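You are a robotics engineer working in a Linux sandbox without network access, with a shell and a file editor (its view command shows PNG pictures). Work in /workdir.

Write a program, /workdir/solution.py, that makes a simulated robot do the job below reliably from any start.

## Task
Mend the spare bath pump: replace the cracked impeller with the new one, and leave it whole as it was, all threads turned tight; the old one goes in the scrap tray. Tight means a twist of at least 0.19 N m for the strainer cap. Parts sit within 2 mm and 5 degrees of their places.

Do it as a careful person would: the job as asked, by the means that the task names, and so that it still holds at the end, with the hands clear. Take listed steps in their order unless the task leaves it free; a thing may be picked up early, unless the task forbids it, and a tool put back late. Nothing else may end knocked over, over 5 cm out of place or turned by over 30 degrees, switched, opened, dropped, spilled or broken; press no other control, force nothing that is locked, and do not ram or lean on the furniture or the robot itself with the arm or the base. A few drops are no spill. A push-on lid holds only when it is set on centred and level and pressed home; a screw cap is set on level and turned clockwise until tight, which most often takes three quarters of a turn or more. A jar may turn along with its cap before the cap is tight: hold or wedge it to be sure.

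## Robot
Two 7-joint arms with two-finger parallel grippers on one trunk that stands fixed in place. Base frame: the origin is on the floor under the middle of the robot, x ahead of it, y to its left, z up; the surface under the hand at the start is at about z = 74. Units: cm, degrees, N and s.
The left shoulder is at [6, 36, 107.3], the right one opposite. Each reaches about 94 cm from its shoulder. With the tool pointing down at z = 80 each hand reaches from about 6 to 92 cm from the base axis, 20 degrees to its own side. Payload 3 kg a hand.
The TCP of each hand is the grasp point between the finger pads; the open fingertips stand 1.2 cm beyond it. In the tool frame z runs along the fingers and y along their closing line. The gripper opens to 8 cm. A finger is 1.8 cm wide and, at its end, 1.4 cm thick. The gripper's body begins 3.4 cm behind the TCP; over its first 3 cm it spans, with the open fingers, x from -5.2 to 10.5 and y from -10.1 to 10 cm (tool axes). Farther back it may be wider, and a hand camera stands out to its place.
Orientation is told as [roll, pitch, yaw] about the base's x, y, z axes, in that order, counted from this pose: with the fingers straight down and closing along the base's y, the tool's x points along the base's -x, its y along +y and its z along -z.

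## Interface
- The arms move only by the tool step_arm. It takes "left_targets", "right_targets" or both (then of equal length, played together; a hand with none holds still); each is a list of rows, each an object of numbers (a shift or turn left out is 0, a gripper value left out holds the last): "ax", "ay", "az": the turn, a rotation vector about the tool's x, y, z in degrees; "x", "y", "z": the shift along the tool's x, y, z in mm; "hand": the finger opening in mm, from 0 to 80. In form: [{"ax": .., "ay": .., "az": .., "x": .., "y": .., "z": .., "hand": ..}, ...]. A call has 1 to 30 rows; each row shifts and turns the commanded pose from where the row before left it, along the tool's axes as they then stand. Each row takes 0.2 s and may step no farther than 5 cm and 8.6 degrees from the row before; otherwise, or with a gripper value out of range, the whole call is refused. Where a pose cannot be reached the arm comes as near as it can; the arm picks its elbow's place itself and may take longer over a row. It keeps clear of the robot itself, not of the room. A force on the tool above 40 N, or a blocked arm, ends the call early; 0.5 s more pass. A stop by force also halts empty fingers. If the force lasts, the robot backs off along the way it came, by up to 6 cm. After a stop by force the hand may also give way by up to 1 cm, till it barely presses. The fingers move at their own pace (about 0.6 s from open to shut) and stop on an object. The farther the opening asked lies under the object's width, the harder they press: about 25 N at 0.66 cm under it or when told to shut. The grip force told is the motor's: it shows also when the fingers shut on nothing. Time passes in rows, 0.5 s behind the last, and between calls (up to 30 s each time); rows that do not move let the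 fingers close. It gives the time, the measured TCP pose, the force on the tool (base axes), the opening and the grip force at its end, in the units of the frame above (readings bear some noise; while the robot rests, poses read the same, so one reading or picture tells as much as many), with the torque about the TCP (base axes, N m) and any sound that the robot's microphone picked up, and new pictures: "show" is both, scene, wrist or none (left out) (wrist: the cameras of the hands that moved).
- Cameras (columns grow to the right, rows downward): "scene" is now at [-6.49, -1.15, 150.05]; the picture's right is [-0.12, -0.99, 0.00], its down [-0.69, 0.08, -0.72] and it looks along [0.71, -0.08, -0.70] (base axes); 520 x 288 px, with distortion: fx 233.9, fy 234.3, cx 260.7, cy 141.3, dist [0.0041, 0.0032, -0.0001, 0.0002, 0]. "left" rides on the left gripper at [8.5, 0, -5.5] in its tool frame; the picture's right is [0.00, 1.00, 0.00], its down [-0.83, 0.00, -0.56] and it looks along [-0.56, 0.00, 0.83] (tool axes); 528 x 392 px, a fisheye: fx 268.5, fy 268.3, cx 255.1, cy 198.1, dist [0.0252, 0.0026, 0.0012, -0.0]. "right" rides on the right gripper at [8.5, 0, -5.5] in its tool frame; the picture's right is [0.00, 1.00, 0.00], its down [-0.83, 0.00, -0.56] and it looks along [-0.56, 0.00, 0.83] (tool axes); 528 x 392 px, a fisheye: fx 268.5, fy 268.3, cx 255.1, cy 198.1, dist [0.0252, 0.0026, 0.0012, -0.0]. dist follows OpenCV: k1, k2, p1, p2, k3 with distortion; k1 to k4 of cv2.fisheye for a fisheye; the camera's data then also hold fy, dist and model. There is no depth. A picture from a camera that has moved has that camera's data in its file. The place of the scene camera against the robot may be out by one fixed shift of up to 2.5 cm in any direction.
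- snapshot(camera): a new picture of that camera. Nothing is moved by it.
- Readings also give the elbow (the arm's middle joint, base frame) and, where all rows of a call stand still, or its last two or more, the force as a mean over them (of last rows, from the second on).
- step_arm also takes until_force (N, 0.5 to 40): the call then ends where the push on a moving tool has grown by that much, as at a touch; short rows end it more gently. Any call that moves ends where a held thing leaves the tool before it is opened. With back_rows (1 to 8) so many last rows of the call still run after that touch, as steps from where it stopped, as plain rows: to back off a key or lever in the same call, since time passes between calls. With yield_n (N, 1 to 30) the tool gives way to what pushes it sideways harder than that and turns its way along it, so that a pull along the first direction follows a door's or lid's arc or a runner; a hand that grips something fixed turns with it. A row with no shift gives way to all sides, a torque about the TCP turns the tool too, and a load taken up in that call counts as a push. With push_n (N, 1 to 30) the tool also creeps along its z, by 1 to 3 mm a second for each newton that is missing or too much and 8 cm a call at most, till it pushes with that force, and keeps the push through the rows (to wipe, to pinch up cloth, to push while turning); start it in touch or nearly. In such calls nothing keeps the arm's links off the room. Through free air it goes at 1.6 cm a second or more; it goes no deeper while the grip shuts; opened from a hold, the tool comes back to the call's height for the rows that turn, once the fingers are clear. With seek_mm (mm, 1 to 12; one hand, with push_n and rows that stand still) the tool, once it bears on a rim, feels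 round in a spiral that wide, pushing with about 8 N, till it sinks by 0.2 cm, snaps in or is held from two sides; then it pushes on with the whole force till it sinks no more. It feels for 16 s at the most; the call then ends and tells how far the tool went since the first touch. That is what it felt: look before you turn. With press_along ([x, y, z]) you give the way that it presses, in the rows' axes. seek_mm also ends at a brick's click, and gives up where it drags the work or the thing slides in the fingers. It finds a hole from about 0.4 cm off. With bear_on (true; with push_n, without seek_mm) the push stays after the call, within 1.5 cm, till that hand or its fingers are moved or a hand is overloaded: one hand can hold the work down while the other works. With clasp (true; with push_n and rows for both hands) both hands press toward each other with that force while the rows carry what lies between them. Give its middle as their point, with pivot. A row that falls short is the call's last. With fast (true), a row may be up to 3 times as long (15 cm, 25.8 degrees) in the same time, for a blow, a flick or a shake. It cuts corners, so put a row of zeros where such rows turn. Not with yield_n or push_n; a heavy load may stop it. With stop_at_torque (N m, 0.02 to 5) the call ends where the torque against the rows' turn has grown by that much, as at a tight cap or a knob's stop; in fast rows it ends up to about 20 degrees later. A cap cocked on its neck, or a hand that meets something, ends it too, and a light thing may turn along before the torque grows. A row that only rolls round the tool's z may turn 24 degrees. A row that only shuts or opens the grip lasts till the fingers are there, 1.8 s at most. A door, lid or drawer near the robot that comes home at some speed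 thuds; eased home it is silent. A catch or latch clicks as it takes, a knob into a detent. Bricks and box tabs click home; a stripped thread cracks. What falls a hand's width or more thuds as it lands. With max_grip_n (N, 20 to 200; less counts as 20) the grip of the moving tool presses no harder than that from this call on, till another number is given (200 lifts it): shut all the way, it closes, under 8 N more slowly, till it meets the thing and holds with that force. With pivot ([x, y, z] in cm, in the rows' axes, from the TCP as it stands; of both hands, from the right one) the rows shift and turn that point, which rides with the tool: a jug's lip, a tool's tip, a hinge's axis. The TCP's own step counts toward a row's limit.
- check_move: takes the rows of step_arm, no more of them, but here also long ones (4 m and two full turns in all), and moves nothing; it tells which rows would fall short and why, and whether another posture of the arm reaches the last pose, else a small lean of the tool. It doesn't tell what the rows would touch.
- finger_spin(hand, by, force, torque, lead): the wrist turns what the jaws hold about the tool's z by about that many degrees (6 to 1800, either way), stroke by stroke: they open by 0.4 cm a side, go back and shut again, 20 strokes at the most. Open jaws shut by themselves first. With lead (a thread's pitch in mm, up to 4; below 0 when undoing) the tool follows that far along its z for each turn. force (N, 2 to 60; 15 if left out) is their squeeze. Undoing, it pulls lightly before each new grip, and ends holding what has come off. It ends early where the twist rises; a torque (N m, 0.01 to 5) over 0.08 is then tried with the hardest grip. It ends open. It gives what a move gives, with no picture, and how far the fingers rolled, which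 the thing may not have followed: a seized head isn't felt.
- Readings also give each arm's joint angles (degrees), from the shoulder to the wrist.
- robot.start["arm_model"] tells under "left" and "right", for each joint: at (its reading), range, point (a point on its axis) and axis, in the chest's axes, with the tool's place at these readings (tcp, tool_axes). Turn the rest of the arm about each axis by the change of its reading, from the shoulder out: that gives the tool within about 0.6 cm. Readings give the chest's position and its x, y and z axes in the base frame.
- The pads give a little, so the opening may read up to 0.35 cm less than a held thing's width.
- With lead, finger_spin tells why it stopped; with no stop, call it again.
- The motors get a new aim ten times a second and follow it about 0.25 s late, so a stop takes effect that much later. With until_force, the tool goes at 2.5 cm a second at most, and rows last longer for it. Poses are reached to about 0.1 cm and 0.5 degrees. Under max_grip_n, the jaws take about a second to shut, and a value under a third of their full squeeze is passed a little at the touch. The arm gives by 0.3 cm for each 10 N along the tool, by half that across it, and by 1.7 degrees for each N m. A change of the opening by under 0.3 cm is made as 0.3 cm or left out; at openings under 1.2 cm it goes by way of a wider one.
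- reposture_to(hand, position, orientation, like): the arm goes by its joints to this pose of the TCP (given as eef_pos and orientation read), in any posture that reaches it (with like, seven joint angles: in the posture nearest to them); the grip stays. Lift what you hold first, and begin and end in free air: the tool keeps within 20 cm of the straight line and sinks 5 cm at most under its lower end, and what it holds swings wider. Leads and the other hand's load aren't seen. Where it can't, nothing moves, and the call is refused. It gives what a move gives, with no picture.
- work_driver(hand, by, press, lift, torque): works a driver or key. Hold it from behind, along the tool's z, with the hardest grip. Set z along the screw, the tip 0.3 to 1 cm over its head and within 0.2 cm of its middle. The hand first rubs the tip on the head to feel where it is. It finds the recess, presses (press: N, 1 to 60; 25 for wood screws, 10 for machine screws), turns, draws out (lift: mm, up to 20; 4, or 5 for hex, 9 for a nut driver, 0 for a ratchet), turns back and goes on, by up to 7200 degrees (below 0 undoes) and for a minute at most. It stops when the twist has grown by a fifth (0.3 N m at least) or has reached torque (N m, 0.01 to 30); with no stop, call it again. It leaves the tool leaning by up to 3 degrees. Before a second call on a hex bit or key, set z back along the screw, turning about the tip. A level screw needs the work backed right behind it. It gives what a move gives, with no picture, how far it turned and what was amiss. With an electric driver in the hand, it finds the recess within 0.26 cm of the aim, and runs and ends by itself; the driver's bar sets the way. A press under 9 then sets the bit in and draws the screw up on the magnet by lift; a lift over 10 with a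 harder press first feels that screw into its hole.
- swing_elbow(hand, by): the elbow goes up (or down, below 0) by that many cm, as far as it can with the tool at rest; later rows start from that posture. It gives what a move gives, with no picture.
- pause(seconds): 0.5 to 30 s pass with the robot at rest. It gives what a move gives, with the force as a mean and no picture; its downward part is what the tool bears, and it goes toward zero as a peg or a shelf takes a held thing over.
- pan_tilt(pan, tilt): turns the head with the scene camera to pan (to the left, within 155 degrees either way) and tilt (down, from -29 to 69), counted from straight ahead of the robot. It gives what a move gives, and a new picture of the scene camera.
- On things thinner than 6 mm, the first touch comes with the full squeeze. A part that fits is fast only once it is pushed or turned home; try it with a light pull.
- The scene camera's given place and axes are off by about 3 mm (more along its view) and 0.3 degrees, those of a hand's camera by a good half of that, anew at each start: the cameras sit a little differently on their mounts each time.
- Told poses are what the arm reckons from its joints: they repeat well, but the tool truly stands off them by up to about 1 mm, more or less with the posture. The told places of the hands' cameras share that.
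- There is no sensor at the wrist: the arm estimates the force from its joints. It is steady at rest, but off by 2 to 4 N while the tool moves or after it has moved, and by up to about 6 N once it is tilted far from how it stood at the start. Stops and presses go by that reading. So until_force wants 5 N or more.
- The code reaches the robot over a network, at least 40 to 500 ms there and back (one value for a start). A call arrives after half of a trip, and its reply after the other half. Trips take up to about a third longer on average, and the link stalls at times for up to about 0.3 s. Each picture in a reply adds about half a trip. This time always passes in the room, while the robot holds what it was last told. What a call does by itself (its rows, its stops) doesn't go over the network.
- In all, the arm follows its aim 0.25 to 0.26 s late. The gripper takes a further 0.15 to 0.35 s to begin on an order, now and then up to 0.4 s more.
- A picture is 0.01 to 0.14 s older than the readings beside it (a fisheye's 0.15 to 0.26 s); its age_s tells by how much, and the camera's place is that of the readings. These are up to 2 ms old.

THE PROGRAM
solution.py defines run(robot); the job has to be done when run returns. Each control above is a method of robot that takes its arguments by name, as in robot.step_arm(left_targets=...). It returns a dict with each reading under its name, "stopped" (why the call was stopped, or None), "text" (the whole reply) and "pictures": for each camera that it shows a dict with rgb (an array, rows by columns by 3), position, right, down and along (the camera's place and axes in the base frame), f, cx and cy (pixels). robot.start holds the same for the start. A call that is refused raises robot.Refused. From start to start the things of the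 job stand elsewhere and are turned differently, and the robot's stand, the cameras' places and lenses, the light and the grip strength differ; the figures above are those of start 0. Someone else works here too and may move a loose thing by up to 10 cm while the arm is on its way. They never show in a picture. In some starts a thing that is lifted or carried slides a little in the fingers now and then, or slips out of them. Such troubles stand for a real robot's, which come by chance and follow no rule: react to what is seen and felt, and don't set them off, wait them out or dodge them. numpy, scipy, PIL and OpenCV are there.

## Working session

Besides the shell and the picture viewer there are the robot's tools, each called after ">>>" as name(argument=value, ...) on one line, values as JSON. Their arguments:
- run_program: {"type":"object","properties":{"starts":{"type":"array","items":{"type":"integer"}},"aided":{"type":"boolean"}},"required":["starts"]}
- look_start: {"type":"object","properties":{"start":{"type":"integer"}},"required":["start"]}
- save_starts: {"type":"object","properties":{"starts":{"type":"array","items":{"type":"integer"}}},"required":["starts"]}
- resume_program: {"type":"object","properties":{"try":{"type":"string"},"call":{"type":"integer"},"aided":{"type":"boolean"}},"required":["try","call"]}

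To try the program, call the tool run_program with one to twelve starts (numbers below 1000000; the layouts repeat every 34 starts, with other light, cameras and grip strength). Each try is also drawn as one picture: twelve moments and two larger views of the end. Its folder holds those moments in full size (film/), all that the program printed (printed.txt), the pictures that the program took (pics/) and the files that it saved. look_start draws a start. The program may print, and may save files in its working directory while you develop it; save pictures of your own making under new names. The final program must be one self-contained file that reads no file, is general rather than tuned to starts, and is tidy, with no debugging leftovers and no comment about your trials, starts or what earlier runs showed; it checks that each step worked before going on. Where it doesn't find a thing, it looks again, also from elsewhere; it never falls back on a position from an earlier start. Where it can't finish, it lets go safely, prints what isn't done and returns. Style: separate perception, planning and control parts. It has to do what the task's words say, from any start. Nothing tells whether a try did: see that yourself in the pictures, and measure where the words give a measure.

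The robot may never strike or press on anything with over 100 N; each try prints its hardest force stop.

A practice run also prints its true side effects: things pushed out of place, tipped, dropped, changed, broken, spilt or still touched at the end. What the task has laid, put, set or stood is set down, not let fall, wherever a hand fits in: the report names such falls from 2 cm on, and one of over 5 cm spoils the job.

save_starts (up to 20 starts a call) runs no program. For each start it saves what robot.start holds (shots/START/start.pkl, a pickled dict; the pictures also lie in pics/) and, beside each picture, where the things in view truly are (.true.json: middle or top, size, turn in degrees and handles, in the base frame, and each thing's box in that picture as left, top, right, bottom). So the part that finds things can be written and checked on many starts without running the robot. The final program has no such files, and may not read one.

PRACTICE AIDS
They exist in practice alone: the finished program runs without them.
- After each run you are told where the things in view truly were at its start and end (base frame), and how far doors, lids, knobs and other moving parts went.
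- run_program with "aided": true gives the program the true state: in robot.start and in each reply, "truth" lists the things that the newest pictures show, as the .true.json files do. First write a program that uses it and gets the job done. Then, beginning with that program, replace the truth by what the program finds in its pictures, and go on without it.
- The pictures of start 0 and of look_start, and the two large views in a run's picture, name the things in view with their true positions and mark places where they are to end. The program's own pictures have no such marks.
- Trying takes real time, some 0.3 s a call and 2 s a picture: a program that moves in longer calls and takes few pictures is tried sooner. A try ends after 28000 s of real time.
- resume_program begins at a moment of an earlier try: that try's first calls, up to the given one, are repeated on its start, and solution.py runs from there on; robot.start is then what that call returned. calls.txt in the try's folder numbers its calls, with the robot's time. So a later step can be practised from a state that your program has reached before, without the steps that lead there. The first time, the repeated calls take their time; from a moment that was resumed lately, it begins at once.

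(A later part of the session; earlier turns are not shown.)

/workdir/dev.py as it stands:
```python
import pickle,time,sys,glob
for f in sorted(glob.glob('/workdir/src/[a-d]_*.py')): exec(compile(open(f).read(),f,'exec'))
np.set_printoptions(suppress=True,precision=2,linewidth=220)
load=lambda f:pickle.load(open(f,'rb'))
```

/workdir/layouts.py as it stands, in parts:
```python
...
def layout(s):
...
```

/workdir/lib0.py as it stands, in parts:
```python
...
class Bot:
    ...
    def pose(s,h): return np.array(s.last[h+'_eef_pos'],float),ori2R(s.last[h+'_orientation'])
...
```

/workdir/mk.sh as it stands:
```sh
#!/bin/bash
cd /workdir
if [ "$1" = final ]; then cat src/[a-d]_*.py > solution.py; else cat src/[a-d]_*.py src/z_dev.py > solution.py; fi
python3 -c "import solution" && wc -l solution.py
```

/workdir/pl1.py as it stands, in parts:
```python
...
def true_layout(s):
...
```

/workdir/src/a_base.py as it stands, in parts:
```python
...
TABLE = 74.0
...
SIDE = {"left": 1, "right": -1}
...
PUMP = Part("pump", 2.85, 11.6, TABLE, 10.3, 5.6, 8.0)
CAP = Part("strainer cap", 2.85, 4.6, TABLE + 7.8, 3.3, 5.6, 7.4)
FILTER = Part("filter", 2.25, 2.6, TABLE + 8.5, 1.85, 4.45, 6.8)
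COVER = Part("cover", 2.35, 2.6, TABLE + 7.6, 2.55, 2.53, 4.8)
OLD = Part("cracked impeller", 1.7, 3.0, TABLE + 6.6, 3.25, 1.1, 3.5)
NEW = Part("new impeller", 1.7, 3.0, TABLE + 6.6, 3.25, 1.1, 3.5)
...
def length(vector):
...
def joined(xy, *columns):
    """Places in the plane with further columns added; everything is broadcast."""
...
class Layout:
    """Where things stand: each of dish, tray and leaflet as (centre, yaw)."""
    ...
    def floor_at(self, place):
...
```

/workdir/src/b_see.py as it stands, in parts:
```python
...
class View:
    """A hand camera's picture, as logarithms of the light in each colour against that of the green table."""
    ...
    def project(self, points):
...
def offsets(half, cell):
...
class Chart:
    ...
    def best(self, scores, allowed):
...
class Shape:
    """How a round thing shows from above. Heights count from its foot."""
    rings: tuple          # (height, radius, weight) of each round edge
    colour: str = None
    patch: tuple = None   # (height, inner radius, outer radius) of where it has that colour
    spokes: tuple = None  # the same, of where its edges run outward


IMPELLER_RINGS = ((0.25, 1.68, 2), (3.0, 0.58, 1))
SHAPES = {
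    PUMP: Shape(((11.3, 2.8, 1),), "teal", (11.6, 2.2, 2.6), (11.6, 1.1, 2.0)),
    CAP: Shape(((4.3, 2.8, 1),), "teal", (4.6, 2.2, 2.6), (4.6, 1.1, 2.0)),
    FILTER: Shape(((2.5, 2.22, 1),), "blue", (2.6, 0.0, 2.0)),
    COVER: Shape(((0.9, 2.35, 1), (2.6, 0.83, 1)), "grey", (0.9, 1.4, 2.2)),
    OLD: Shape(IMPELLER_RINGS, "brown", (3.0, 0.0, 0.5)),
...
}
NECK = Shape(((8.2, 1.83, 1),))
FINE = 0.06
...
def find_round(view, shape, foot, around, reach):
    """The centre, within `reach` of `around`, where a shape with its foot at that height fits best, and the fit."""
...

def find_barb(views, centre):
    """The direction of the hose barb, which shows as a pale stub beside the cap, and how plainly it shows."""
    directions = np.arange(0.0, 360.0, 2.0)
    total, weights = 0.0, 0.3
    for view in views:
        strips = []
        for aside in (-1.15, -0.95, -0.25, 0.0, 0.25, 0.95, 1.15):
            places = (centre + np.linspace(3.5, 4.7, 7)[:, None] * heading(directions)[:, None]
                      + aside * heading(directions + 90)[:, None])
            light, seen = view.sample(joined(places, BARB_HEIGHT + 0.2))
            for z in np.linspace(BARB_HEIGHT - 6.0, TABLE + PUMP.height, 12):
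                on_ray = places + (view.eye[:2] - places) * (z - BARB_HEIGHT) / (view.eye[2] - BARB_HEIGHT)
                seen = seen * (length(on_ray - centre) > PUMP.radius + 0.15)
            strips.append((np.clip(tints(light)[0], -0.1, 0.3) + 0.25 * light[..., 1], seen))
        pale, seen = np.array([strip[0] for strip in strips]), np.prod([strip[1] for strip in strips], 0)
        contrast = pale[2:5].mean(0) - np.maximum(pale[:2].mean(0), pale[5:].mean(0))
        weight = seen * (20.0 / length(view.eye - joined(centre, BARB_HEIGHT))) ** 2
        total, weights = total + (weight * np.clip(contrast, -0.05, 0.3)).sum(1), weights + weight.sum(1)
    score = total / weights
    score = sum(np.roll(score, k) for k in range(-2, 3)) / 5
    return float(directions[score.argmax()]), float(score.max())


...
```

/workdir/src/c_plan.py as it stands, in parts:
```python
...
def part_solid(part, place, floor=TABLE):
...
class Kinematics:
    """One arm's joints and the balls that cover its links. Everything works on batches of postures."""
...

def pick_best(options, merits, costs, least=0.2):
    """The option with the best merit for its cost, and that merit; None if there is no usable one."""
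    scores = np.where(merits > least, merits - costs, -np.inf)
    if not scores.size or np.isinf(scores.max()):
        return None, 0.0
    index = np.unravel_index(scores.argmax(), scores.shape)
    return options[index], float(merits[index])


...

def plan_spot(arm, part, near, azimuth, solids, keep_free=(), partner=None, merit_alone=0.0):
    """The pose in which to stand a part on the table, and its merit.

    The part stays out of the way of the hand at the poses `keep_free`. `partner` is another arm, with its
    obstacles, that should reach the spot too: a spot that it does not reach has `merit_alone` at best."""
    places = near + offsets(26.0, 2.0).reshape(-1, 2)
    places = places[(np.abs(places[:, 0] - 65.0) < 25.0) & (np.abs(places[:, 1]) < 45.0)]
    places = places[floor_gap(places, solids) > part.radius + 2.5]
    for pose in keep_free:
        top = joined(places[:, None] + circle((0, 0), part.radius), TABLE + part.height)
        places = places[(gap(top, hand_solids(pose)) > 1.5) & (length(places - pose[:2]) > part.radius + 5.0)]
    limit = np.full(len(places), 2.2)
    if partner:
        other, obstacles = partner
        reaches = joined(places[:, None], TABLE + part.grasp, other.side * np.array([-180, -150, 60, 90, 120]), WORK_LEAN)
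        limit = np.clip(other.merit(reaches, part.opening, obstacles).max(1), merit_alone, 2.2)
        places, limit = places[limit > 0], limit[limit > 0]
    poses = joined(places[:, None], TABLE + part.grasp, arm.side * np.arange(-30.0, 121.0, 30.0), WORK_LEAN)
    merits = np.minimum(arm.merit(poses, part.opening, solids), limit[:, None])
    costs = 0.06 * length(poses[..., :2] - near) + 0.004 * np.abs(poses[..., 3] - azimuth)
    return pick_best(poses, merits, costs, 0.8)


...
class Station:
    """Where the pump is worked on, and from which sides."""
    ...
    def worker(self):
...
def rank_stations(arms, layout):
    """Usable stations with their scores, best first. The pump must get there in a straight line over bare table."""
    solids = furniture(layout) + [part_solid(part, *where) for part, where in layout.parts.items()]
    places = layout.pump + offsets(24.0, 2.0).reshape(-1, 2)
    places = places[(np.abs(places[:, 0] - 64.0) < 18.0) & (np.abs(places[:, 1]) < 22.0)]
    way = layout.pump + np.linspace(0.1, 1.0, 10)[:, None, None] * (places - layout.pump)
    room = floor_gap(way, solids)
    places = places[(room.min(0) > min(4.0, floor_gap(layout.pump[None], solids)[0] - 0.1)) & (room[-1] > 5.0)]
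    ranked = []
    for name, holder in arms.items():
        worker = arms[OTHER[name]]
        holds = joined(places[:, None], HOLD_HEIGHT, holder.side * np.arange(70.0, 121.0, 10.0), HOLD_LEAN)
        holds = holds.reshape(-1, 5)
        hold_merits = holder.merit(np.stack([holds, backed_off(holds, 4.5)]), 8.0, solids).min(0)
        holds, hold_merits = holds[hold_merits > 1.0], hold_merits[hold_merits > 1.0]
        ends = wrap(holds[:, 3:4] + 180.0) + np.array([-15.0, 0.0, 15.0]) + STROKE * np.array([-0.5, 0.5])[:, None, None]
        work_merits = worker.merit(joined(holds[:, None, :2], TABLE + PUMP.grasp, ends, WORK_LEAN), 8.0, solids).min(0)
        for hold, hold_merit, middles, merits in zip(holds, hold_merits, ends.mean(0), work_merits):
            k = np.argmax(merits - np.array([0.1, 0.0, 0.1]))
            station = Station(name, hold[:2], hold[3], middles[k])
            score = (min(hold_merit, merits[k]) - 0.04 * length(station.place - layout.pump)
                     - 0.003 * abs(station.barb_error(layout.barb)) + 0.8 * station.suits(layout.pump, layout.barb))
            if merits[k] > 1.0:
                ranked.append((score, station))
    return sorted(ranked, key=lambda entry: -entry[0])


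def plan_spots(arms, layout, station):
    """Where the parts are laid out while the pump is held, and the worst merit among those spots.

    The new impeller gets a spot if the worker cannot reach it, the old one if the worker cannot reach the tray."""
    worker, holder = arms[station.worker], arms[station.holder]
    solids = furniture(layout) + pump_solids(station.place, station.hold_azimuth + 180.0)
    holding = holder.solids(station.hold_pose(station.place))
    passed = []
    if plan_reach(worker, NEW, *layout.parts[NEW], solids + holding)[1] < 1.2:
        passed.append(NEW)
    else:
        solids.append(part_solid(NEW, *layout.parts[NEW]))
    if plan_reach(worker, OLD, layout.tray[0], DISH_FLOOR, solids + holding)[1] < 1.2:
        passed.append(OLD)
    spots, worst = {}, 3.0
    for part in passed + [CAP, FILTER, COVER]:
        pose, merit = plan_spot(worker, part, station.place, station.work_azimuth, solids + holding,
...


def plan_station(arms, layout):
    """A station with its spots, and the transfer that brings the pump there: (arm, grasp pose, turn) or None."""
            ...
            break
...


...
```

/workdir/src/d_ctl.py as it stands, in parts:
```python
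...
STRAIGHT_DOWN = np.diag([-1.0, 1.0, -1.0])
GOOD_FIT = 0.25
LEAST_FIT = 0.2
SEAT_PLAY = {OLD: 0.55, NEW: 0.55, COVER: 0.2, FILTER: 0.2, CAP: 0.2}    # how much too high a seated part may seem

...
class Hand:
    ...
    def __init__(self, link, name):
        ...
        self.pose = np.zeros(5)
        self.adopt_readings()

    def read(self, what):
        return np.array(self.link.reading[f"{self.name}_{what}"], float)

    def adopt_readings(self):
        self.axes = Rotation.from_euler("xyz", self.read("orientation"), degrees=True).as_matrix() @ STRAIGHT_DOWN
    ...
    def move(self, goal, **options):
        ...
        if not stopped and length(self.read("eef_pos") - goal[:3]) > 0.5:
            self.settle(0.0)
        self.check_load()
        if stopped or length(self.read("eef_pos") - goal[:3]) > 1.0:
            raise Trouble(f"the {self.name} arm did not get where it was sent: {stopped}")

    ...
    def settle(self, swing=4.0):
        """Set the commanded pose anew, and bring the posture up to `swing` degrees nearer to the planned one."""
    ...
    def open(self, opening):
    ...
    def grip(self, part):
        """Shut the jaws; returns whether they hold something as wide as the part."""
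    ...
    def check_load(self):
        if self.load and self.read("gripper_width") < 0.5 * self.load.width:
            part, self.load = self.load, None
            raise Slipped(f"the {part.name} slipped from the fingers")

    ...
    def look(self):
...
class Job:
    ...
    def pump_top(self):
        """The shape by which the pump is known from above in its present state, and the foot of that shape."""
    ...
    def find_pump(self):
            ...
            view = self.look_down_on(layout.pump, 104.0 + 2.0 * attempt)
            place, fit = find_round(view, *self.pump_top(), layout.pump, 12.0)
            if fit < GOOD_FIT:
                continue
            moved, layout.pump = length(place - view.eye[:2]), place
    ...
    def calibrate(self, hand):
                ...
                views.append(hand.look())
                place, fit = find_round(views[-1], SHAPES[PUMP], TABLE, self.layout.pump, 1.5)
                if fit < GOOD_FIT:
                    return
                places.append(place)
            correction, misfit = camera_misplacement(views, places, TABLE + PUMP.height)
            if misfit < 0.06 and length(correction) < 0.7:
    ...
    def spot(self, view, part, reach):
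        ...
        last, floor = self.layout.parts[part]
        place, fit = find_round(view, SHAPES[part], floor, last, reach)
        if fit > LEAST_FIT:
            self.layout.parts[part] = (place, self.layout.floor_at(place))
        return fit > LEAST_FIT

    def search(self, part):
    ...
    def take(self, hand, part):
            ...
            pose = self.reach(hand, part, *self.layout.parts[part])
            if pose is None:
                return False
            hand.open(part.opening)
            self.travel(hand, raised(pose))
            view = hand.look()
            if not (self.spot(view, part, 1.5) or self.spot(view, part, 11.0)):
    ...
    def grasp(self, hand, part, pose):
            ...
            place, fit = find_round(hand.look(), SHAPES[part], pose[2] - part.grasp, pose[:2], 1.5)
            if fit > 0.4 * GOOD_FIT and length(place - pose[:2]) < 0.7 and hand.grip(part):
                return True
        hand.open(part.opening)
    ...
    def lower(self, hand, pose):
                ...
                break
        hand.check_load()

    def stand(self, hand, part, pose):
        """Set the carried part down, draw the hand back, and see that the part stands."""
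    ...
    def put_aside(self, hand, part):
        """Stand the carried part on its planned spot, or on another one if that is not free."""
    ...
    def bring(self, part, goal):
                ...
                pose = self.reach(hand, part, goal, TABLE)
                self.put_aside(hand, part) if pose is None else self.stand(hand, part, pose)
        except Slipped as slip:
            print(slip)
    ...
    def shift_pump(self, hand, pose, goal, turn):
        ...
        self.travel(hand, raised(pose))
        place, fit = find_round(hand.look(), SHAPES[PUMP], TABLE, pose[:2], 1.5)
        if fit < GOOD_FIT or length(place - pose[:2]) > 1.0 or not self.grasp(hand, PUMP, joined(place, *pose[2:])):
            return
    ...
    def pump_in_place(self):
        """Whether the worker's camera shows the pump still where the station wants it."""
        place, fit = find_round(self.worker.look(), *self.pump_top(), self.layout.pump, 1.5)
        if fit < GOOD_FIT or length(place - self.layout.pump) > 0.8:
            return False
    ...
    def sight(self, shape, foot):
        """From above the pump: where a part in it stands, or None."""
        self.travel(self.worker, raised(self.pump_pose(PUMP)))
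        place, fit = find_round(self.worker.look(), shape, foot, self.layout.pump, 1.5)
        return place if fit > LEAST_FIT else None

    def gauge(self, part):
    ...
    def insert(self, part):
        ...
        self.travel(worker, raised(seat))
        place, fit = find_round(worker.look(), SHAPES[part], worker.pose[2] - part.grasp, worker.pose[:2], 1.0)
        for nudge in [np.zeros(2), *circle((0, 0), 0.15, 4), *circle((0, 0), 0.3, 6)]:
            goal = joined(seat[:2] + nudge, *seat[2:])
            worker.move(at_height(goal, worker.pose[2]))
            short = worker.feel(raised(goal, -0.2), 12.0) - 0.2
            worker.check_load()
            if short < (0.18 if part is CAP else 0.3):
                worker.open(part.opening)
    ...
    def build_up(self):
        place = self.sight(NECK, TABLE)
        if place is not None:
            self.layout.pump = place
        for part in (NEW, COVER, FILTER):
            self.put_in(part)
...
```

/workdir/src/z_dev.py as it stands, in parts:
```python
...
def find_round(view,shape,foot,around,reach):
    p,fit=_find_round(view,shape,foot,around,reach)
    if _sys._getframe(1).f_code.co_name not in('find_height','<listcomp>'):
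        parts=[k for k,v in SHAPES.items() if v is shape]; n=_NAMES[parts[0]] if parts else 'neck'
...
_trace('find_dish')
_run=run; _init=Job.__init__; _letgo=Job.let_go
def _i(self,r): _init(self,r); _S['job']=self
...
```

View /workdir/view/a.png

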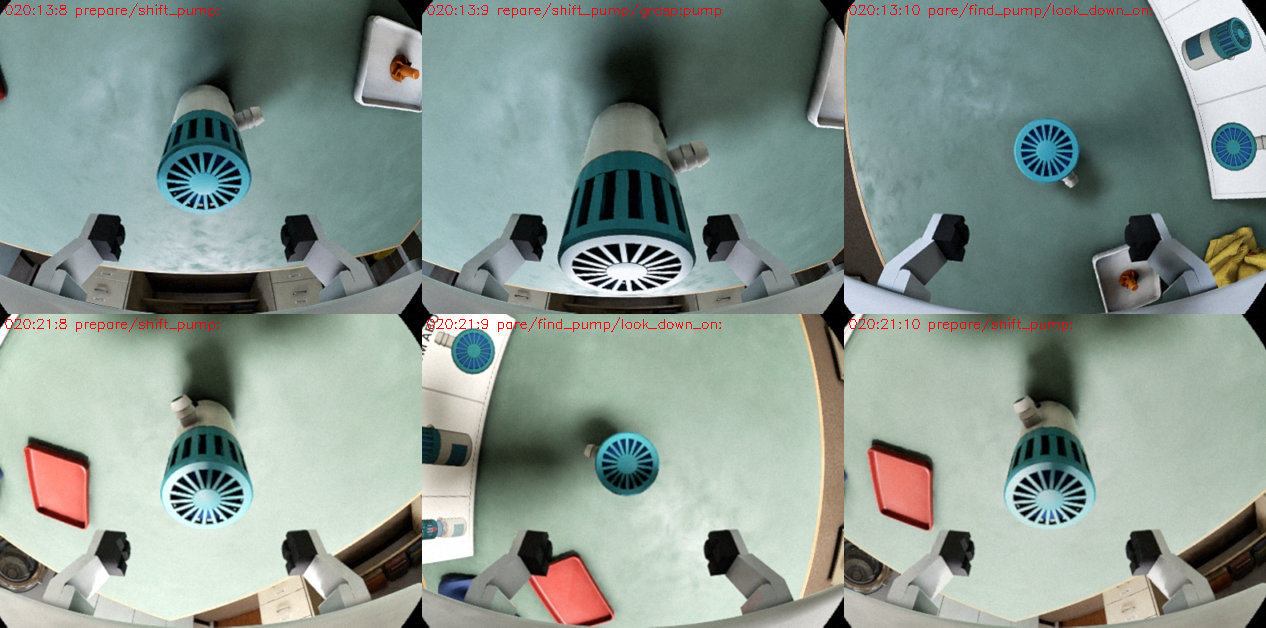

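```bash
cd /workdir; cat > e14.py <<'E'
from dev import *
import glob,collections
fs=sorted(glob.glob('runs/020_start*/v*.pkl')+glob.glob('runs/018_start*/v*.pkl'))
V={'gate':SHAPES[PUMP],'nogate':Shape(((11.3,2.8,1),),spokes=(11.6,1.1,2.0))}
R=collections.defaultdict(list)
for f in fs:
    p=load(f); T={t['name']:t for t in p['truth'] or []}; h=p['hand'][p['cam']]
    if h[0][4]>60 or 'survey' in p['who'] or 'strainer cap' not in T: continue
    v=View(p,h[1]); t=T['strainer cap']; c=np.array(t['centre'][:2]); foot=t['foot_top_z'][0]-7.0
    near=length(c-h[0][:2])<3 or 'find_pump' in p['who']
    for k,s in V.items():
        if near:
            q,fit=find_round(v,s,foot,c,1.5); R[k,p['who'].split('/')[-1].split(':')[0],round(h[0][4])].append((fit,length(q-c)))
        elif length(c-h[0][:2])>9:
            for ft in (74.8,67.):
                q,fit=find_round(v,s,ft,h[0][:2],5.0); R[k,'false',ft].append((fit,0))
for k,r in sorted(R.items(),key=lambda kv:(kv[0][1:],kv[0][0])):
    r=np.array(r); print(k,len(r),'fit',np.percentile(r[:,0],[0,10,50,100]),'err',np.percentile(r[:,1],[50,100]))
E
python3 e14.py; grep -h " neck " runs/020_start*/log.txt | awk '{print $2,$4,$5,$9,$10,$11,$12,$13,$14,$15,$16}' | head -20
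```

```text
('gate', 'calibrate', 32) 39 fit [0.39 0.4  0.41 0.46] err [0.16 0.37]
('nogate', 'calibrate', 32) 39 fit [0.39 0.4  0.41 0.46] err [0.16 0.37]
('gate', 'false', 67.0) 288 fit [0.   0.   0.   0.07] err [0. 0.]
('nogate', 'false', 67.0) 288 fit [0.06 0.08 0.1  0.19] err [0. 0.]
('gate', 'false', 74.8) 288 fit [0.   0.   0.02 0.11] err [0. 0.]
('nogate', 'false', 74.8) 288 fit [0.05 0.07 0.09 0.15] err [0. 0.]
('gate', 'grasp', 0) 30 fit [0.09 0.1  0.3  0.35] err [0.31 0.68]
('nogate', 'grasp', 0) 30 fit [0.26 0.3  0.31 0.35] err [0.21 0.68]
('gate', 'grasp', 32) 24 fit [0.28 0.31 0.34 0.39] err [0.09 0.21]
('nogate', 'grasp', 32) 24 fit [0.28 0.31 0.34 0.39] err [0.09 0.21]
('gate', 'insert', 32) 10 fit [0.24 0.25 0.29 0.33] err [0.06 0.12]
('nogate', 'insert', 32) 10 fit [0.24 0.25 0.29 0.33] err [0.06 0.12]
('gate', 'look_down_on', 32) 61 fit [0.44 0.45 0.48 0.51] err [0.15 0.35]
('nogate', 'look_down_on', 32) 61 fit [0.44 0.45 0.48 0.51] err [0.15 0.35]
('gate', 'pump_in_place', 32) 39 fit [0.42 0.43 0.44 0.48] err [0.07 0.24]
('nogate', 'pump_in_place', 32) 39 fit [0.42 0.43 0.44 0.48] err [0.07 0.24]
('gate', 'shift_pump', 0) 40 fit [0.23 0.24 0.36 0.42] err [0.19 0.45]
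('nogate', 'shift_pump', 0) 40 fit [0.31 0.33 0.36 0.42] err [0.21 0.45]
('gate', 'sight', 32) 15 fit [0.36 0.37 0.4  0.44] err [0.08 0.14]
('nogate', 'sight', 32) 15 fit [0.36 0.37 0.4  0.44] err [0.08 0.14]
('gate', 'stand', 32) 10 fit [0.38 0.39 0.42 0.46] err [0.08 0.17]
('nogate', 'stand', 32) 10 fit [0.38 0.39 0.42 0.46] err [0.08 0.17]
('gate', 'take', 32) 10 fit [0.35 0.38 0.42 0.47] err [0.06 0.15]
('nogate', 'take', 32) 10 fit [0.35 0.38 0.42 0.47] err [0.06 0.15]
c207 v033 sight: [66.41 -8.6 ] fit 0.48 off [0.05 0.
c205 v033 sight: [72.75 3.89] fit 0.41 off [-0.64 0.18] 
c205 v033 sight: [74.1 13.73] fit 0.45 off [0.01 0. ]
c249 v040 sight: [72.89 -1.82] fit 0.43 off [0.02 0.09] 
c232 v037 sight: [ 70.29 -13.68] fit 0.45 off [-0.04 0.07]
c207 v033 sight: [50.24 -0.81] fit 0.47 off [ 0.02 -0.03]
c247 v040 sight: [71.83 -4.48] fit 0.60 off [-0.01 0.05] 
c205 v033 sight: [72.27 15.44] fit 0.51 off [ 0.01 -0.01]
c257 v044 sight: [74.09 -8.5 ] fit 0.38 off [0.07 0.17]
c201 v033 sight: [69.37 4.43] fit 0.51 off [-0.01 0.07] 
```

```bash
cd /workdir; cat > e15.py <<'E'
from dev import *
import glob,collections
fs=sorted(glob.glob('runs/020_start*/v*.pkl')+glob.glob('runs/018_start*/v*.pkl'))
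V={'one':NECK,'two':Shape(((8.2,1.83,1),(8.2,2.4,1))),'two35':Shape(((8.2,1.83,1),(8.2,2.35,1))),'three':Shape(((8.2,1.83,1),(8.2,2.4,1),(7.0,2.8,1))),'outer':Shape(((8.2,2.4,1),(7.0,2.8,1)))}
R=collections.defaultdict(list); ims=[]
for f in fs:
    p=load(f); h=p['hand'][p['cam']]
    if p['who']!='sight:' : continue
    log=open(f.rsplit('/',1)[0]+'/log.txt').read().split('\n')
    c=[l for l in log if 'SEE' in l and 'grasp_in_pump/sight:filter' in l][0]
    c=np.array([float(x) for x in c.split('[')[1].split(']')[0].split()])
    v=View(p,h[1])
    for k,s in V.items():
        q,fit=find_round(v,s,TABLE,c,1.5); R[k].append((fit,length(q-c)))
    g=c+offsets(3.6,0.035); cols,rows=v.project(joined(g,82.2)); ims.append(cv2.remap(p['rgb'][...,::-1],cols,rows,cv2.INTER_CUBIC))
for k,r in R.items(): r=np.array(r); print(k,'fit',r[:,0],'\n    err',r[:,1])
ims=ims[:12]; cv2.imwrite('view/a.png',np.vstack([np.hstack(ims[i:i+6]) for i in (0,6)]))
E
python3 e15.py
```

```text
one fit [0.47 0.41 0.45 0.43 0.45 0.47 0.59 0.51 0.39 0.51] 
    err [0.11 0.77 0.04 0.11 0.09 0.06 0.15 0.03 0.26 0.14]
two fit [0.46 0.3  0.4  0.45 0.47 0.45 0.53 0.47 0.33 0.46] 
    err [0.11 0.14 0.03 0.08 0.09 0.07 0.16 0.04 0.23 0.13]
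two35 fit [0.41 0.3  0.35 0.4  0.42 0.42 0.47 0.44 0.29 0.39] 
    err [0.09 0.15 0.07 0.09 0.1  0.06 0.17 0.03 0.19 0.11]
three fit [0.47 0.33 0.42 0.42 0.44 0.5  0.52 0.5  0.32 0.45] 
    err [0.11 0.11 0.01 0.09 0.1  0.08 0.17 0.04 0.2  0.16]
outer fit [0.48 0.35 0.41 0.42 0.44 0.52 0.48 0.51 0.34 0.42] 
    err [0.11 0.13 0.03 0.08 0.09 0.08 0.18 0.05 0.19 0.17]Traceback (most recent call last):
  File "/workdir/e15.py", line 17, in <module>
    ims=ims[:12]; cv2.imwrite('view/a.png',np.vstack([np.hstack(ims[i:i+6]) for i in (0,6)]))
                                           ~~~~~~~~~^^^^^^^^^^^^^^^^^^^^^^^^^^^^^^^^^^^^^^^^
    return _nx.concatenate(arrs, 0, dtype=dtype, casting=casting)
           ~~~~~~~~~~~~~~~^^^^^^^^^^^^^^^^^^^^^^^^^^^^^^^^^^^^^^^
ValueError: all the input array dimensions except for the concatenation axis must match exactly, but along dimension 1, the array at index 0 has size 1242 and the array at index 1 has size 828
```

View /workdir/view/a.png

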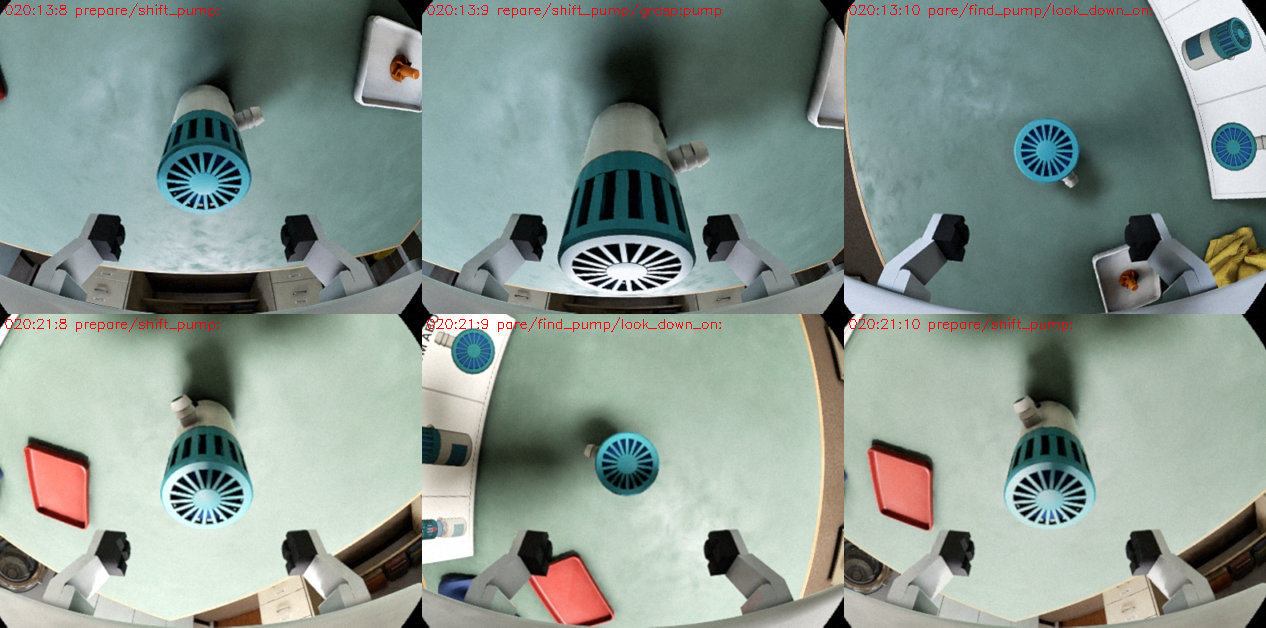

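```bash
cd /workdir; cp -r src src_v2; python3 - <<'E'
import re
def sub(f,a,b,n=1):
    s=open(f).read(); assert s.count(a)>=1,(f,a); assert n!=1 or s.count(a)==1,(f,a,s.count(a)); open(f,'w').write(s.replace(a,b))
B,C,D,Z='src/b_see.py','src/c_plan.py','src/d_ctl.py','src/z_dev.py'
sub(B,'''    spokes: tuple = None  # the same, of where its edges run outward
''','''    spokes: tuple = None  # the same, of where its edges run outward
    least_fit: float = 0.2
''')
sub(B,'''    PUMP: Shape(((11.3, 2.8, 1),), "teal", (11.6, 2.2, 2.6), (11.6, 1.1, 2.0)),
    CAP: Shape(((4.3, 2.8, 1),), "teal", (4.6, 2.2, 2.6), (4.6, 1.1, 2.0)),
''','''    PUMP: Shape(((11.3, 2.8, 1),), spokes=(11.6, 1.1, 2.0), least_fit=0.25),
    CAP: Shape(((4.3, 2.8, 1),), spokes=(4.6, 1.1, 2.0), least_fit=0.25),
''')
sub(B,'NECK = Shape(((8.2, 1.83, 1),))','NECK = Shape(((8.2, 1.83, 1), (8.2, 2.4, 1), (7.0, 2.8, 1)))')
sub(B,'''def find_barb(''','''def locate(view, shape, foot, around, reach):
    """Where a shape plainly stands, or None."""
    place, fit = find_round(view, shape, foot, around, reach)
    return place if fit > shape.least_fit else None


def find_barb(''')
sub(C,'''def pick_best(''','''def remoteness(arm, places):
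    """By how far places lie outside the part of the table where a thing stays within reach if it gets shifted."""
    return np.maximum(length(joined(np.abs(places), TABLE + 2.0) - np.abs(arm.points[0])) - 80.0, 0.0)


def pick_best(''')
sub(C,'''    costs = 0.06 * length(poses[..., :2] - near) + 0.004 * np.abs(poses[..., 3] - azimuth)
''','''    costs = 0.06 * length(places - near) + 0.25 * remoteness(arm, places)
    costs = costs[:, None] + 0.004 * np.abs(poses[..., 3] - azimuth)
''')
sub(C,'''            score = (min(hold_merit, merits[k]) - 0.04 * length(station.place - layout.pump)
''','''            score = (min(hold_merit, merits[k]) - 0.04 * length(station.place - layout.pump)
                     - 0.1 * remoteness(worker, station.place)
''')
sub(D,'''GOOD_FIT = 0.25
LEAST_FIT = 0.2
''','')
sub(D,'''                self.adopt_readings()
                return stopped
            self.pose, self.position, self.axes = batch[-1], position, axes
        return None
''','''                self.adopt_readings()
                break
            self.pose, self.position, self.axes = batch[-1], position, axes
        self.check_load()
        return stopped
''')
sub(D,'''            self.settle(0.0)
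        self.check_load()
''','''            self.settle(0.0)
''')
sub(D,'''        if self.load and self.read("gripper_width") < 0.5 * self.load.width:
''','''        dropped = "left the tool" in (self.link.reading.get("stopped") or "")
        if self.load and (dropped or self.read("gripper_width") < 0.5 * self.load.width):
''')
sub(D,'''                break
        hand.check_load()
''','''                break
''')
sub(D,'''12.0) - 0.2
            worker.check_load()
''','''12.0) - 0.2
''')
sub(D,'''            place, fit = find_round(view, *self.pump_top(), layout.pump, 12.0)
            if fit < GOOD_FIT:
''','''            place = locate(view, *self.pump_top(), layout.pump, 12.0)
            if place is None:
''')
sub(D,'''                place, fit = find_round(views[-1], SHAPES[PUMP], TABLE, self.layout.pump, 1.5)
                if fit < GOOD_FIT:
                    return
                places.append(place)
''','''                places.append(locate(views[-1], SHAPES[PUMP], TABLE, self.layout.pump, 1.5))
                if places[-1] is None:
                    return
''')
sub(D,'''        place, fit = find_round(view, SHAPES[part], floor, last, reach)
        if fit > LEAST_FIT:
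            self.layout.parts[part] = (place, self.layout.floor_at(place))
        return fit > LEAST_FIT
''','''        place = locate(view, SHAPES[part], floor, last, reach)
        if place is not None:
            self.layout.parts[part] = (place, self.layout.floor_at(place))
        return place is not None
''')
sub(D,'''            if fit > 0.4 * GOOD_FIT and length(place - pose[:2]) < 0.7 and hand.grip(part):
''','''            in_jaws = fit > SHAPES[part].least_fit / 2 and length(place - pose[:2]) < 0.9
            if in_jaws and hand.grip(part):
''')
sub(D,'''        place, fit = find_round(hand.look(), SHAPES[PUMP], TABLE, pose[:2], 1.5)
        if fit < GOOD_FIT or length''','''        place = locate(hand.look(), SHAPES[PUMP], TABLE, pose[:2], 1.5)
        if place is None or length''')
sub(D,'''        place, fit = find_round(self.worker.look(), *self.pump_top(), self.layout.pump, 1.5)
        if fit < GOOD_FIT or length''','''        place = locate(self.worker.look(), *self.pump_top(), self.layout.pump, 1.5)
        if place is None or length''')
sub(D,'''        place, fit = find_round(self.worker.look(), shape, foot, self.layout.pump, 1.5)
        return place if fit > LEAST_FIT else None
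''','''        return locate(self.worker.look(), shape, foot, self.layout.pump, 1.5)
''')
sub(D,'''        place, fit = find_round(worker.look(), SHAPES[part], worker.pose[2] - part.grasp, worker.pose[:2], 1.0)
''','')
sub(D,'''        place = self.sight(NECK, TABLE)
        if place is not None:
            self.layout.pump = place
        for part in (NEW''','''        for part in (NEW''')
sub(D,'''                self.put_aside(hand, part) if pose is None else self.stand(hand, part, pose)
''','''                if pose is None:
                    self.put_aside(hand, part)
                else:
                    self.stand(hand, part, pose)
''')
sub(Z,'''_run=run;''','''_PARTS={'PUMP':PUMP,'CAP':CAP,'FILTER':FILTER,'COVER':COVER,'OLD':OLD,'NEW':NEW}; _PN={v:k for k,v in _PARTS.items()}
def _dump(job,tag):
    L,s=job.layout,job.station; keyed=lambda d:{_PN[k]:v for k,v in d.items()}
    _pk.dump(dict(layout=dict(vars(L),parts=keyed(L.parts)),station=dict(vars(s),spots=keyed(s.spots)),holder=job.holder and job.holder.name,home=job.home,
        stack=[_PN[p] for p in job.stack],seated=keyed(job.seated),scrapped=job.scrapped,stood=keyed(job.stood),
        hands={h:dict(pose=x.pose,position=x.position,axes=x.axes,opening=x.opening,misplacement=x.misplacement,calibrated=x.calibrated,load=_PN.get(x.load)) for h,x in job.hands.items()},
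        start={k:job.link.robot.start[k] for k in('arm_model','chest position','chest axes')}),open('s%03d_%s.pkl'%(_S['calls'],tag),'wb'))
def _restore(robot,path):
    d=_pk.load(open(path,'rb')); parts=lambda d:{_PARTS[k]:v for k,v in d.items()}
    robot.start={**robot.start,**d['start']}; job=Job(robot)
    job.layout=Layout(**dict(d['layout'],parts=parts(d['layout']['parts']))); job.station=Station(**dict(d['station'],spots=parts(d['station']['spots'])))
    job.worker=job.hands[job.station.worker]; job.holder=job.hands.get(d['holder']); job.home=d['home']; job.stack=[_PARTS[p] for p in d['stack']]
    job.seated,job.scrapped,job.stood=parts(d['seated']),d['scrapped'],parts(d['stood'])
    for h,x in d['hands'].items(): vars(job.hands[h]).update(x,load=_PARTS.get(x['load']))
    return job
def _dumping(name):
    f=getattr(Job,name)
    def wrapped(self,*a):
        _dump(self,name+''.join('_'+_PN[p] for p in a)); return f(self,*a)
    setattr(Job,name,wrapped)
for _n in('put_in','take_out','clear_up'): _dumping(_n)
_run=run;''')
sub(Z,"not in('find_height','<listcomp>')","not in('find_height','<listcomp>','<genexpr>')")
E
grep -n "GOOD_FIT\|LEAST_FIT" src/*; ./mk.sh; cat mall.sh; cat > pl2.py <<'E'
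from dev import *
from pl1 import true_layout
for n in sys.argv[1:]:
    S=load(f'shots/{n}/start.pkl'); L=true_layout(int(n)); A={h:Kinematics(h,S) for h in SIDE}; t=time.time()
    s,tr=plan_station(A,L); d=lambda p:length(joined(np.abs(p[:2]),76.)-np.abs(A['left'].points[0]))
    print(n,s.holder[0],s.place.round(),'%.0f'%d(s.place),'mv %.0f'%length(s.place-L.pump),[(p.name[:3],int(d(q)),int(length(q[:2]-s.place))) for p,q in s.spots.items()],'%.1fs'%(time.time()-t),flush=True)
E
(python3 pl2.py $(seq 0 16) > /tmp/a1 &  python3 pl2.py $(seq 17 33) > /tmp/a2; wait); cat /tmp/a1 /tmp/a2 | tr -d "'"
```

```text
1691 solution.py
export OMP_NUM_THREADS=1; (python3 mock.py $(seq 0 2 33) > /tmp/m1.txt 2>&1 &  python3 mock.py $(seq 1 2 33) > /tmp/m2.txt 2>&1; wait); cat /tmp/m1.txt /tmp/m2.txt | cut -c1-200
0 r [ 64. -10.] 71 mv 3 [(cra, 78, 15), (str, 79, 10), (fil, 67, 20), (cov, 85, 19)] 7.1s
1 r [71.  4.] 79 mv 9 [(cra, 79, 8), (str, 72, 18), (fil, 85, 16), (cov, 70, 26)] 2.9s
2 r [73.  6.] 80 mv 0 [(cra, 65, 16), (str, 78, 12), (fil, 68, 16), (cov, 61, 24)] 14.7s
3 l [73. -6.] 80 mv 0 [(new, 65, 16), (str, 78, 12), (fil, 76, 20), (cov, 79, 26)] 5.6s
4 l [74. -7.] 80 mv 6 [(new, 66, 15), (str, 80, 10), (fil, 72, 16), (cov, 78, 20)] 4.9s
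5 r [70.  4.] 78 mv 10 [(cra, 78, 8), (str, 70, 18), (fil, 71, 26), (cov, 85, 14)] 4.0s
6 r [70. 11.] 75 mv 4 [(cra, 78, 8), (str, 80, 20), (fil, 70, 10), (cov, 79, 27)] 3.0s
7 l [49. -9.] 60 mv 0 [(cra, 52, 8), (str, 63, 10), (fil, 55, 12), (cov, 61, 16)] 6.4s
8 r [71. -1.] 80 mv 6 [(cra, 68, 15), (str, 80, 27), (fil, 82, 10), (cov, 86, 18)] 8.1s
9 r [75.  9.] 81 mv 4 [(cra, 67, 15), (str, 81, 10), (fil, 60, 26), (cov, 64, 18)] 8.2s
17 l [67.  6.] 74 mv 8 [(new, 79, 15), (str, 73, 12), (fil, 66, 26), (cov, 85, 19)] 7.6s
18 r [73.  7.] 80 mv 8 [(cra, 66, 15), (str, 65, 16), (fil, 84, 11), (cov, 62, 24)] 4.9s
19 r [67. -6.] 75 mv 7 [(cra, 72, 8), (str, 65, 19), (fil, 80, 11), (cov, 65, 16)] 5.7s
20 l [70.  3.] 78 mv 7 [(new, 76, 12), (str, 71, 11), (fil, 68, 17), (cov, 82, 16)] 7.9s
21 l [ 76. -12.] 81 mv 10 [(new, 73, 8), (str, 79, 16), (fil, 69, 19), (cov, 67, 16)] 2.5s
22 l [72. -4.] 79 mv 10 [(new, 79, 8), (str, 69, 24), (fil, 73, 14), (cov, 86, 15)] 4.3s
23 r [72. 15.] 76 mv 0 [(cra, 69, 7), (str, 79, 9), (fil, 63, 16), (cov, 63, 14)] 5.9s
24 r [69.  2.] 78 mv 4 [(cra, 70, 10), (str, 80, 8), (fil, 63, 16), (cov, 62, 18)] 8.7s
25 l [62.  2.] 72 mv 8 [(new, 63, 15), (str, 81, 10), (fil, 70, 26), (cov, 80, 27)] 8.3s
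26 l [46. 12.] 57 mv 0 [(cra, 61, 8), (str, 61, 10), (fil, 66, 11), (cov, 66, 16)] 5.8s
27 l [67.  8.] 74 mv 3 [(cra, 71, 8), (str, 79, 15), (fil, 70, 16), (cov, 65, 15)] 9.6s
28 l [74. -8.] 80 mv 10 [(new, 73, 12), (str, 88, 27), (fil, 71, 26), (cov, 66, 22)] 5.3s
29 l [70.  2.] 79 mv 0 [(new, 73, 8), (str, 65, 20), (fil, 82, 10), (cov, 83, 26)] 3.0s
30 l [71. -8.] 77 mv 4 [(new, 65, 15), (str, 79, 10), (fil, 63, 24), (cov, 82, 28)] 2.3s
31 r [71.  3.] 79 mv 0 [(cra, 65, 15), (str, 78, 10), (fil, 62, 23), (cov, 63, 18)] 2.9s
32 l [74. -8.] 80 mv 6 [(new, 75, 8), (str, 79, 18), (fil, 68, 15), (cov, 80, 26)] 9.3s
33 l [61.  5.] 70 mv 0 [(cra, 78, 9), (str, 67, 10), (fil, 77, 11), (cov, 67, 18)] 3.6sTraceback (most recent call last):
  File "/workdir/pl2.py", line 5, in <module>
    s,tr=plan_station(A,L); d=lambda p:length(joined(np.abs(p[:2]),76.)-np.abs(A['left'].points[0]))
         ~~~~~~~~~~~~^^^^^
  File "/workdir/src/c_plan.py", line 378, in plan_station
    raise Trouble("there is no room to work on the pump")
dev.Trouble: there is no room to work on the pump
```

```bash
cd /workdir; cat > ed.py <<'E'
A,B,C,D,Z=('src/'+n+'.py' for n in('a_base','b_see','c_plan','d_ctl','z_dev'))
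def sub(f,a,b):
    s=open(f).read(); assert s.count(a)==1,(f,a,s.count(a)); open(f,'w').write(s.replace(a,b))
def between(f,a,b,new):
    s=open(f).read(); assert s.count(a)==1,(a,s.count(a)); i=s.index(a); j=s.index(b,i+len(a)); open(f,'w').write(s[:i]+new+s[j:])
E
python3 - <<'E'
from ed import *
sub(C,'''keep_free=(), partner=None, merit_alone=0.0):''','''keep_free=(), partner=None, merit_alone=0.0, caution=0.25):''')
sub(C,'''that should reach the spot too: a spot that it does not reach has `merit_alone` at best."""
    places = near + offsets(26.0, 2.0)''','''that should reach the spot too: a spot that it does not reach has `merit_alone` at best.
    `caution` is the merit to give up for each cm that a spot would be too remote."""
    places = near + offsets(30.0, 2.0)''')
sub(C,"0.25 * remoteness(arm, places)","caution * remoteness(arm, places)")
between(C,'''    spots, worst = {}, 3.0
''','''def plan_station(''','''    for caution in (0.25, 0.0):
        spots, worst, taken = {}, 3.0, []
        for part in passed + [CAP, FILTER, COVER]:
            pose, merit = plan_spot(worker, part, station.place, station.work_azimuth, solids + taken + holding,
                                    [spots[p] for p in passed if p in spots],
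                                    (holder, solids + taken) if part in passed else None, 1.7, caution)
            if pose is None:
                break
            spots[part], worst = pose, min(worst, merit, 2.0 - 0.1 * remoteness(worker, pose[:2]))
            taken.append(part_solid(part, pose[:2]))
        else:
            return spots, worst
    return None, 0.0


''')
E
(python3 pl2.py $(seq 0 16) > /tmp/a1 &  python3 pl2.py $(seq 17 33) > /tmp/a2; wait); cat /tmp/a1 /tmp/a2 | tr -d "'(),"
```

```text
0 r [ 64. -10.] 71 mv 3 [cra 78 15 str 79 10 fil 67 20 cov 64 30] 8.3s
1 r [71.  4.] 79 mv 9 [cra 79 8 str 72 18 fil 70 28 cov 85 16] 3.0s
2 l [65.  6.] 73 mv 8 [new 79 16 str 73 12 fil 61 29 cov 81 31] 10.4s
3 l [73. -6.] 80 mv 0 [new 65 16 str 78 12 fil 76 20 cov 79 26] 6.1s
4 l [74. -7.] 80 mv 6 [new 66 15 str 80 10 fil 72 16 cov 78 20] 5.2s
5 r [70.  4.] 78 mv 10 [cra 78 8 str 70 18 fil 70 28 cov 85 14] 6.2s
6 r [70. 11.] 75 mv 4 [cra 78 8 str 80 20 fil 70 10 cov 79 27] 3.4s
7 l [49. -9.] 60 mv 0 [cra 52 8 str 63 10 fil 55 12 cov 61 16] 7.0s
8 r [71. -1.] 80 mv 6 [cra 68 15 str 80 27 fil 82 10 cov 67 30] 11.8s
9 r [75.  9.] 81 mv 4 [cra 67 15 str 81 10 fil 60 26 cov 64 18] 10.3s
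10 r [74. 10.] 79 mv 4 [cra 74 10 str 69 22 fil 74 28 cov 82 29] 2.3s
11 l [71.  2.] 80 mv 4 [new 77 10 str 69 24 fil 84 17 cov 85 10] 6.2s
12 l [74. -9.] 80 mv 6 [new 72 8 str 83 16 fil 76 30 cov 80 22] 18.3s
13 r [69. -3.] 78 mv 4 [cra 74 10 str 70 11 fil 80 13 cov 65 18] 9.7s
14 l [ 75. -12.] 80 mv 2 [new 65 16 str 78 12 fil 81 20 cov 76 28] 4.8s
15 l [ 70. -14.] 75 mv 0 [new 68 8 str 80 10 fil 72 12 cov 64 17] 3.6s
16 l [50. -0.] 65 mv 0 [cra 59 10 str 56 10 fil 70 10 cov 65 14] 7.9s
17 l [71. -4.] 79 mv 13 [new 70 11 str 65 23 fil 73 28 cov 81 29] 15.4s
18 r [71.  3.] 79 mv 12 [cra 66 15 str 81 11 fil 65 16 cov 62 25] 11.4s
19 r [67. -6.] 75 mv 7 [cra 72 8 str 65 19 fil 80 11 cov 65 16] 5.9s
20 l [70.  3.] 78 mv 7 [new 76 12 str 71 11 fil 68 17 cov 82 16] 17.6s
21 l [ 76. -12.] 81 mv 10 [new 73 8 str 79 16 fil 69 19 cov 67 16] 2.8s
22 l [72. -4.] 79 mv 10 [new 79 8 str 69 24 fil 73 14 cov 86 15] 5.6s
23 r [72. 15.] 76 mv 0 [cra 69 7 str 79 9 fil 63 16 cov 63 14] 5.8s
24 r [69.  2.] 78 mv 4 [cra 70 10 str 80 8 fil 63 16 cov 62 18] 10.0s
25 l [62.  2.] 72 mv 8 [new 63 15 str 81 10 fil 70 26 cov 80 27] 9.7s
26 l [46. 12.] 57 mv 0 [cra 61 8 str 61 10 fil 66 11 cov 66 16] 6.5s
27 l [67.  8.] 74 mv 3 [cra 71 8 str 79 15 fil 70 16 cov 65 15] 10.2s
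28 l [72. -4.] 80 mv 6 [new 76 10 str 88 32 fil 71 30 cov 84 11] 6.8s
29 l [70.  2.] 79 mv 0 [new 73 8 str 65 20 fil 82 10 cov 80 31] 6.0s
30 l [71. -8.] 77 mv 4 [new 65 15 str 79 10 fil 63 24 cov 82 30] 12.2s
31 r [71.  3.] 79 mv 0 [cra 65 15 str 78 10 fil 62 23 cov 63 18] 2.9s
32 l [74. -8.] 80 mv 6 [new 75 8 str 79 18 fil 68 15 cov 80 26] 10.1s
33 l [61.  5.] 70 mv 0 [cra 78 9 str 67 10 fil 77 11 cov 67 18] 3.8s
```

```bash
cd /workdir; export OMP_NUM_THREADS=1; (python3 mock.py 1 10 2 > /tmp/m1.txt 2>&1 &  python3 mock.py 5 17 12 > /tmp/m2.txt 2>&1; wait); cat /tmp/m1.txt /tmp/m2.txt | cut -c1-200; ./mk.sh
```

```text
1 ok gap (0.6, 'take_apart/unscrew/grip_cap/travel:') dq 11 calls 419 rows 1537 cpu 16 route (0.8, 2)/5 home 0.0 0 tray 0.0
10 ok gap (0.6, 'take_apart/unscrew/grip_cap/travel:') dq 14 calls 417 rows 1582 cpu 15 route (1.1, 3)/4 home 0.0 0 tray 0.0
2 ok gap (0.8, 'close_pump/screw_on/grip_cap:') dq 16 calls 398 rows 1466 cpu 16 route (0.6, 3)/2 home 0.0 0 tray 0.0
5 ok gap (0.6, 'take_apart/unscrew/grip_cap/travel:') dq 10 calls 413 rows 1520 cpu 15 route (0.7, 2)/3 home 0.0 0 tray 0.0
17 ok gap (0.8, 'close_pump/screw_on/grip_cap:') dq 17 calls 411 rows 1510 cpu 19 route (0.4, 3)/2 home 0.0 0 tray 0.0
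12 ok gap (0.9, 'close_pump/screw_on/grip_cap:') dq 13 calls 410 rows 1527 cpu 21 route (0.3, 2)/2 home 0.0 0 tray 0.0
1695 solution.py
```

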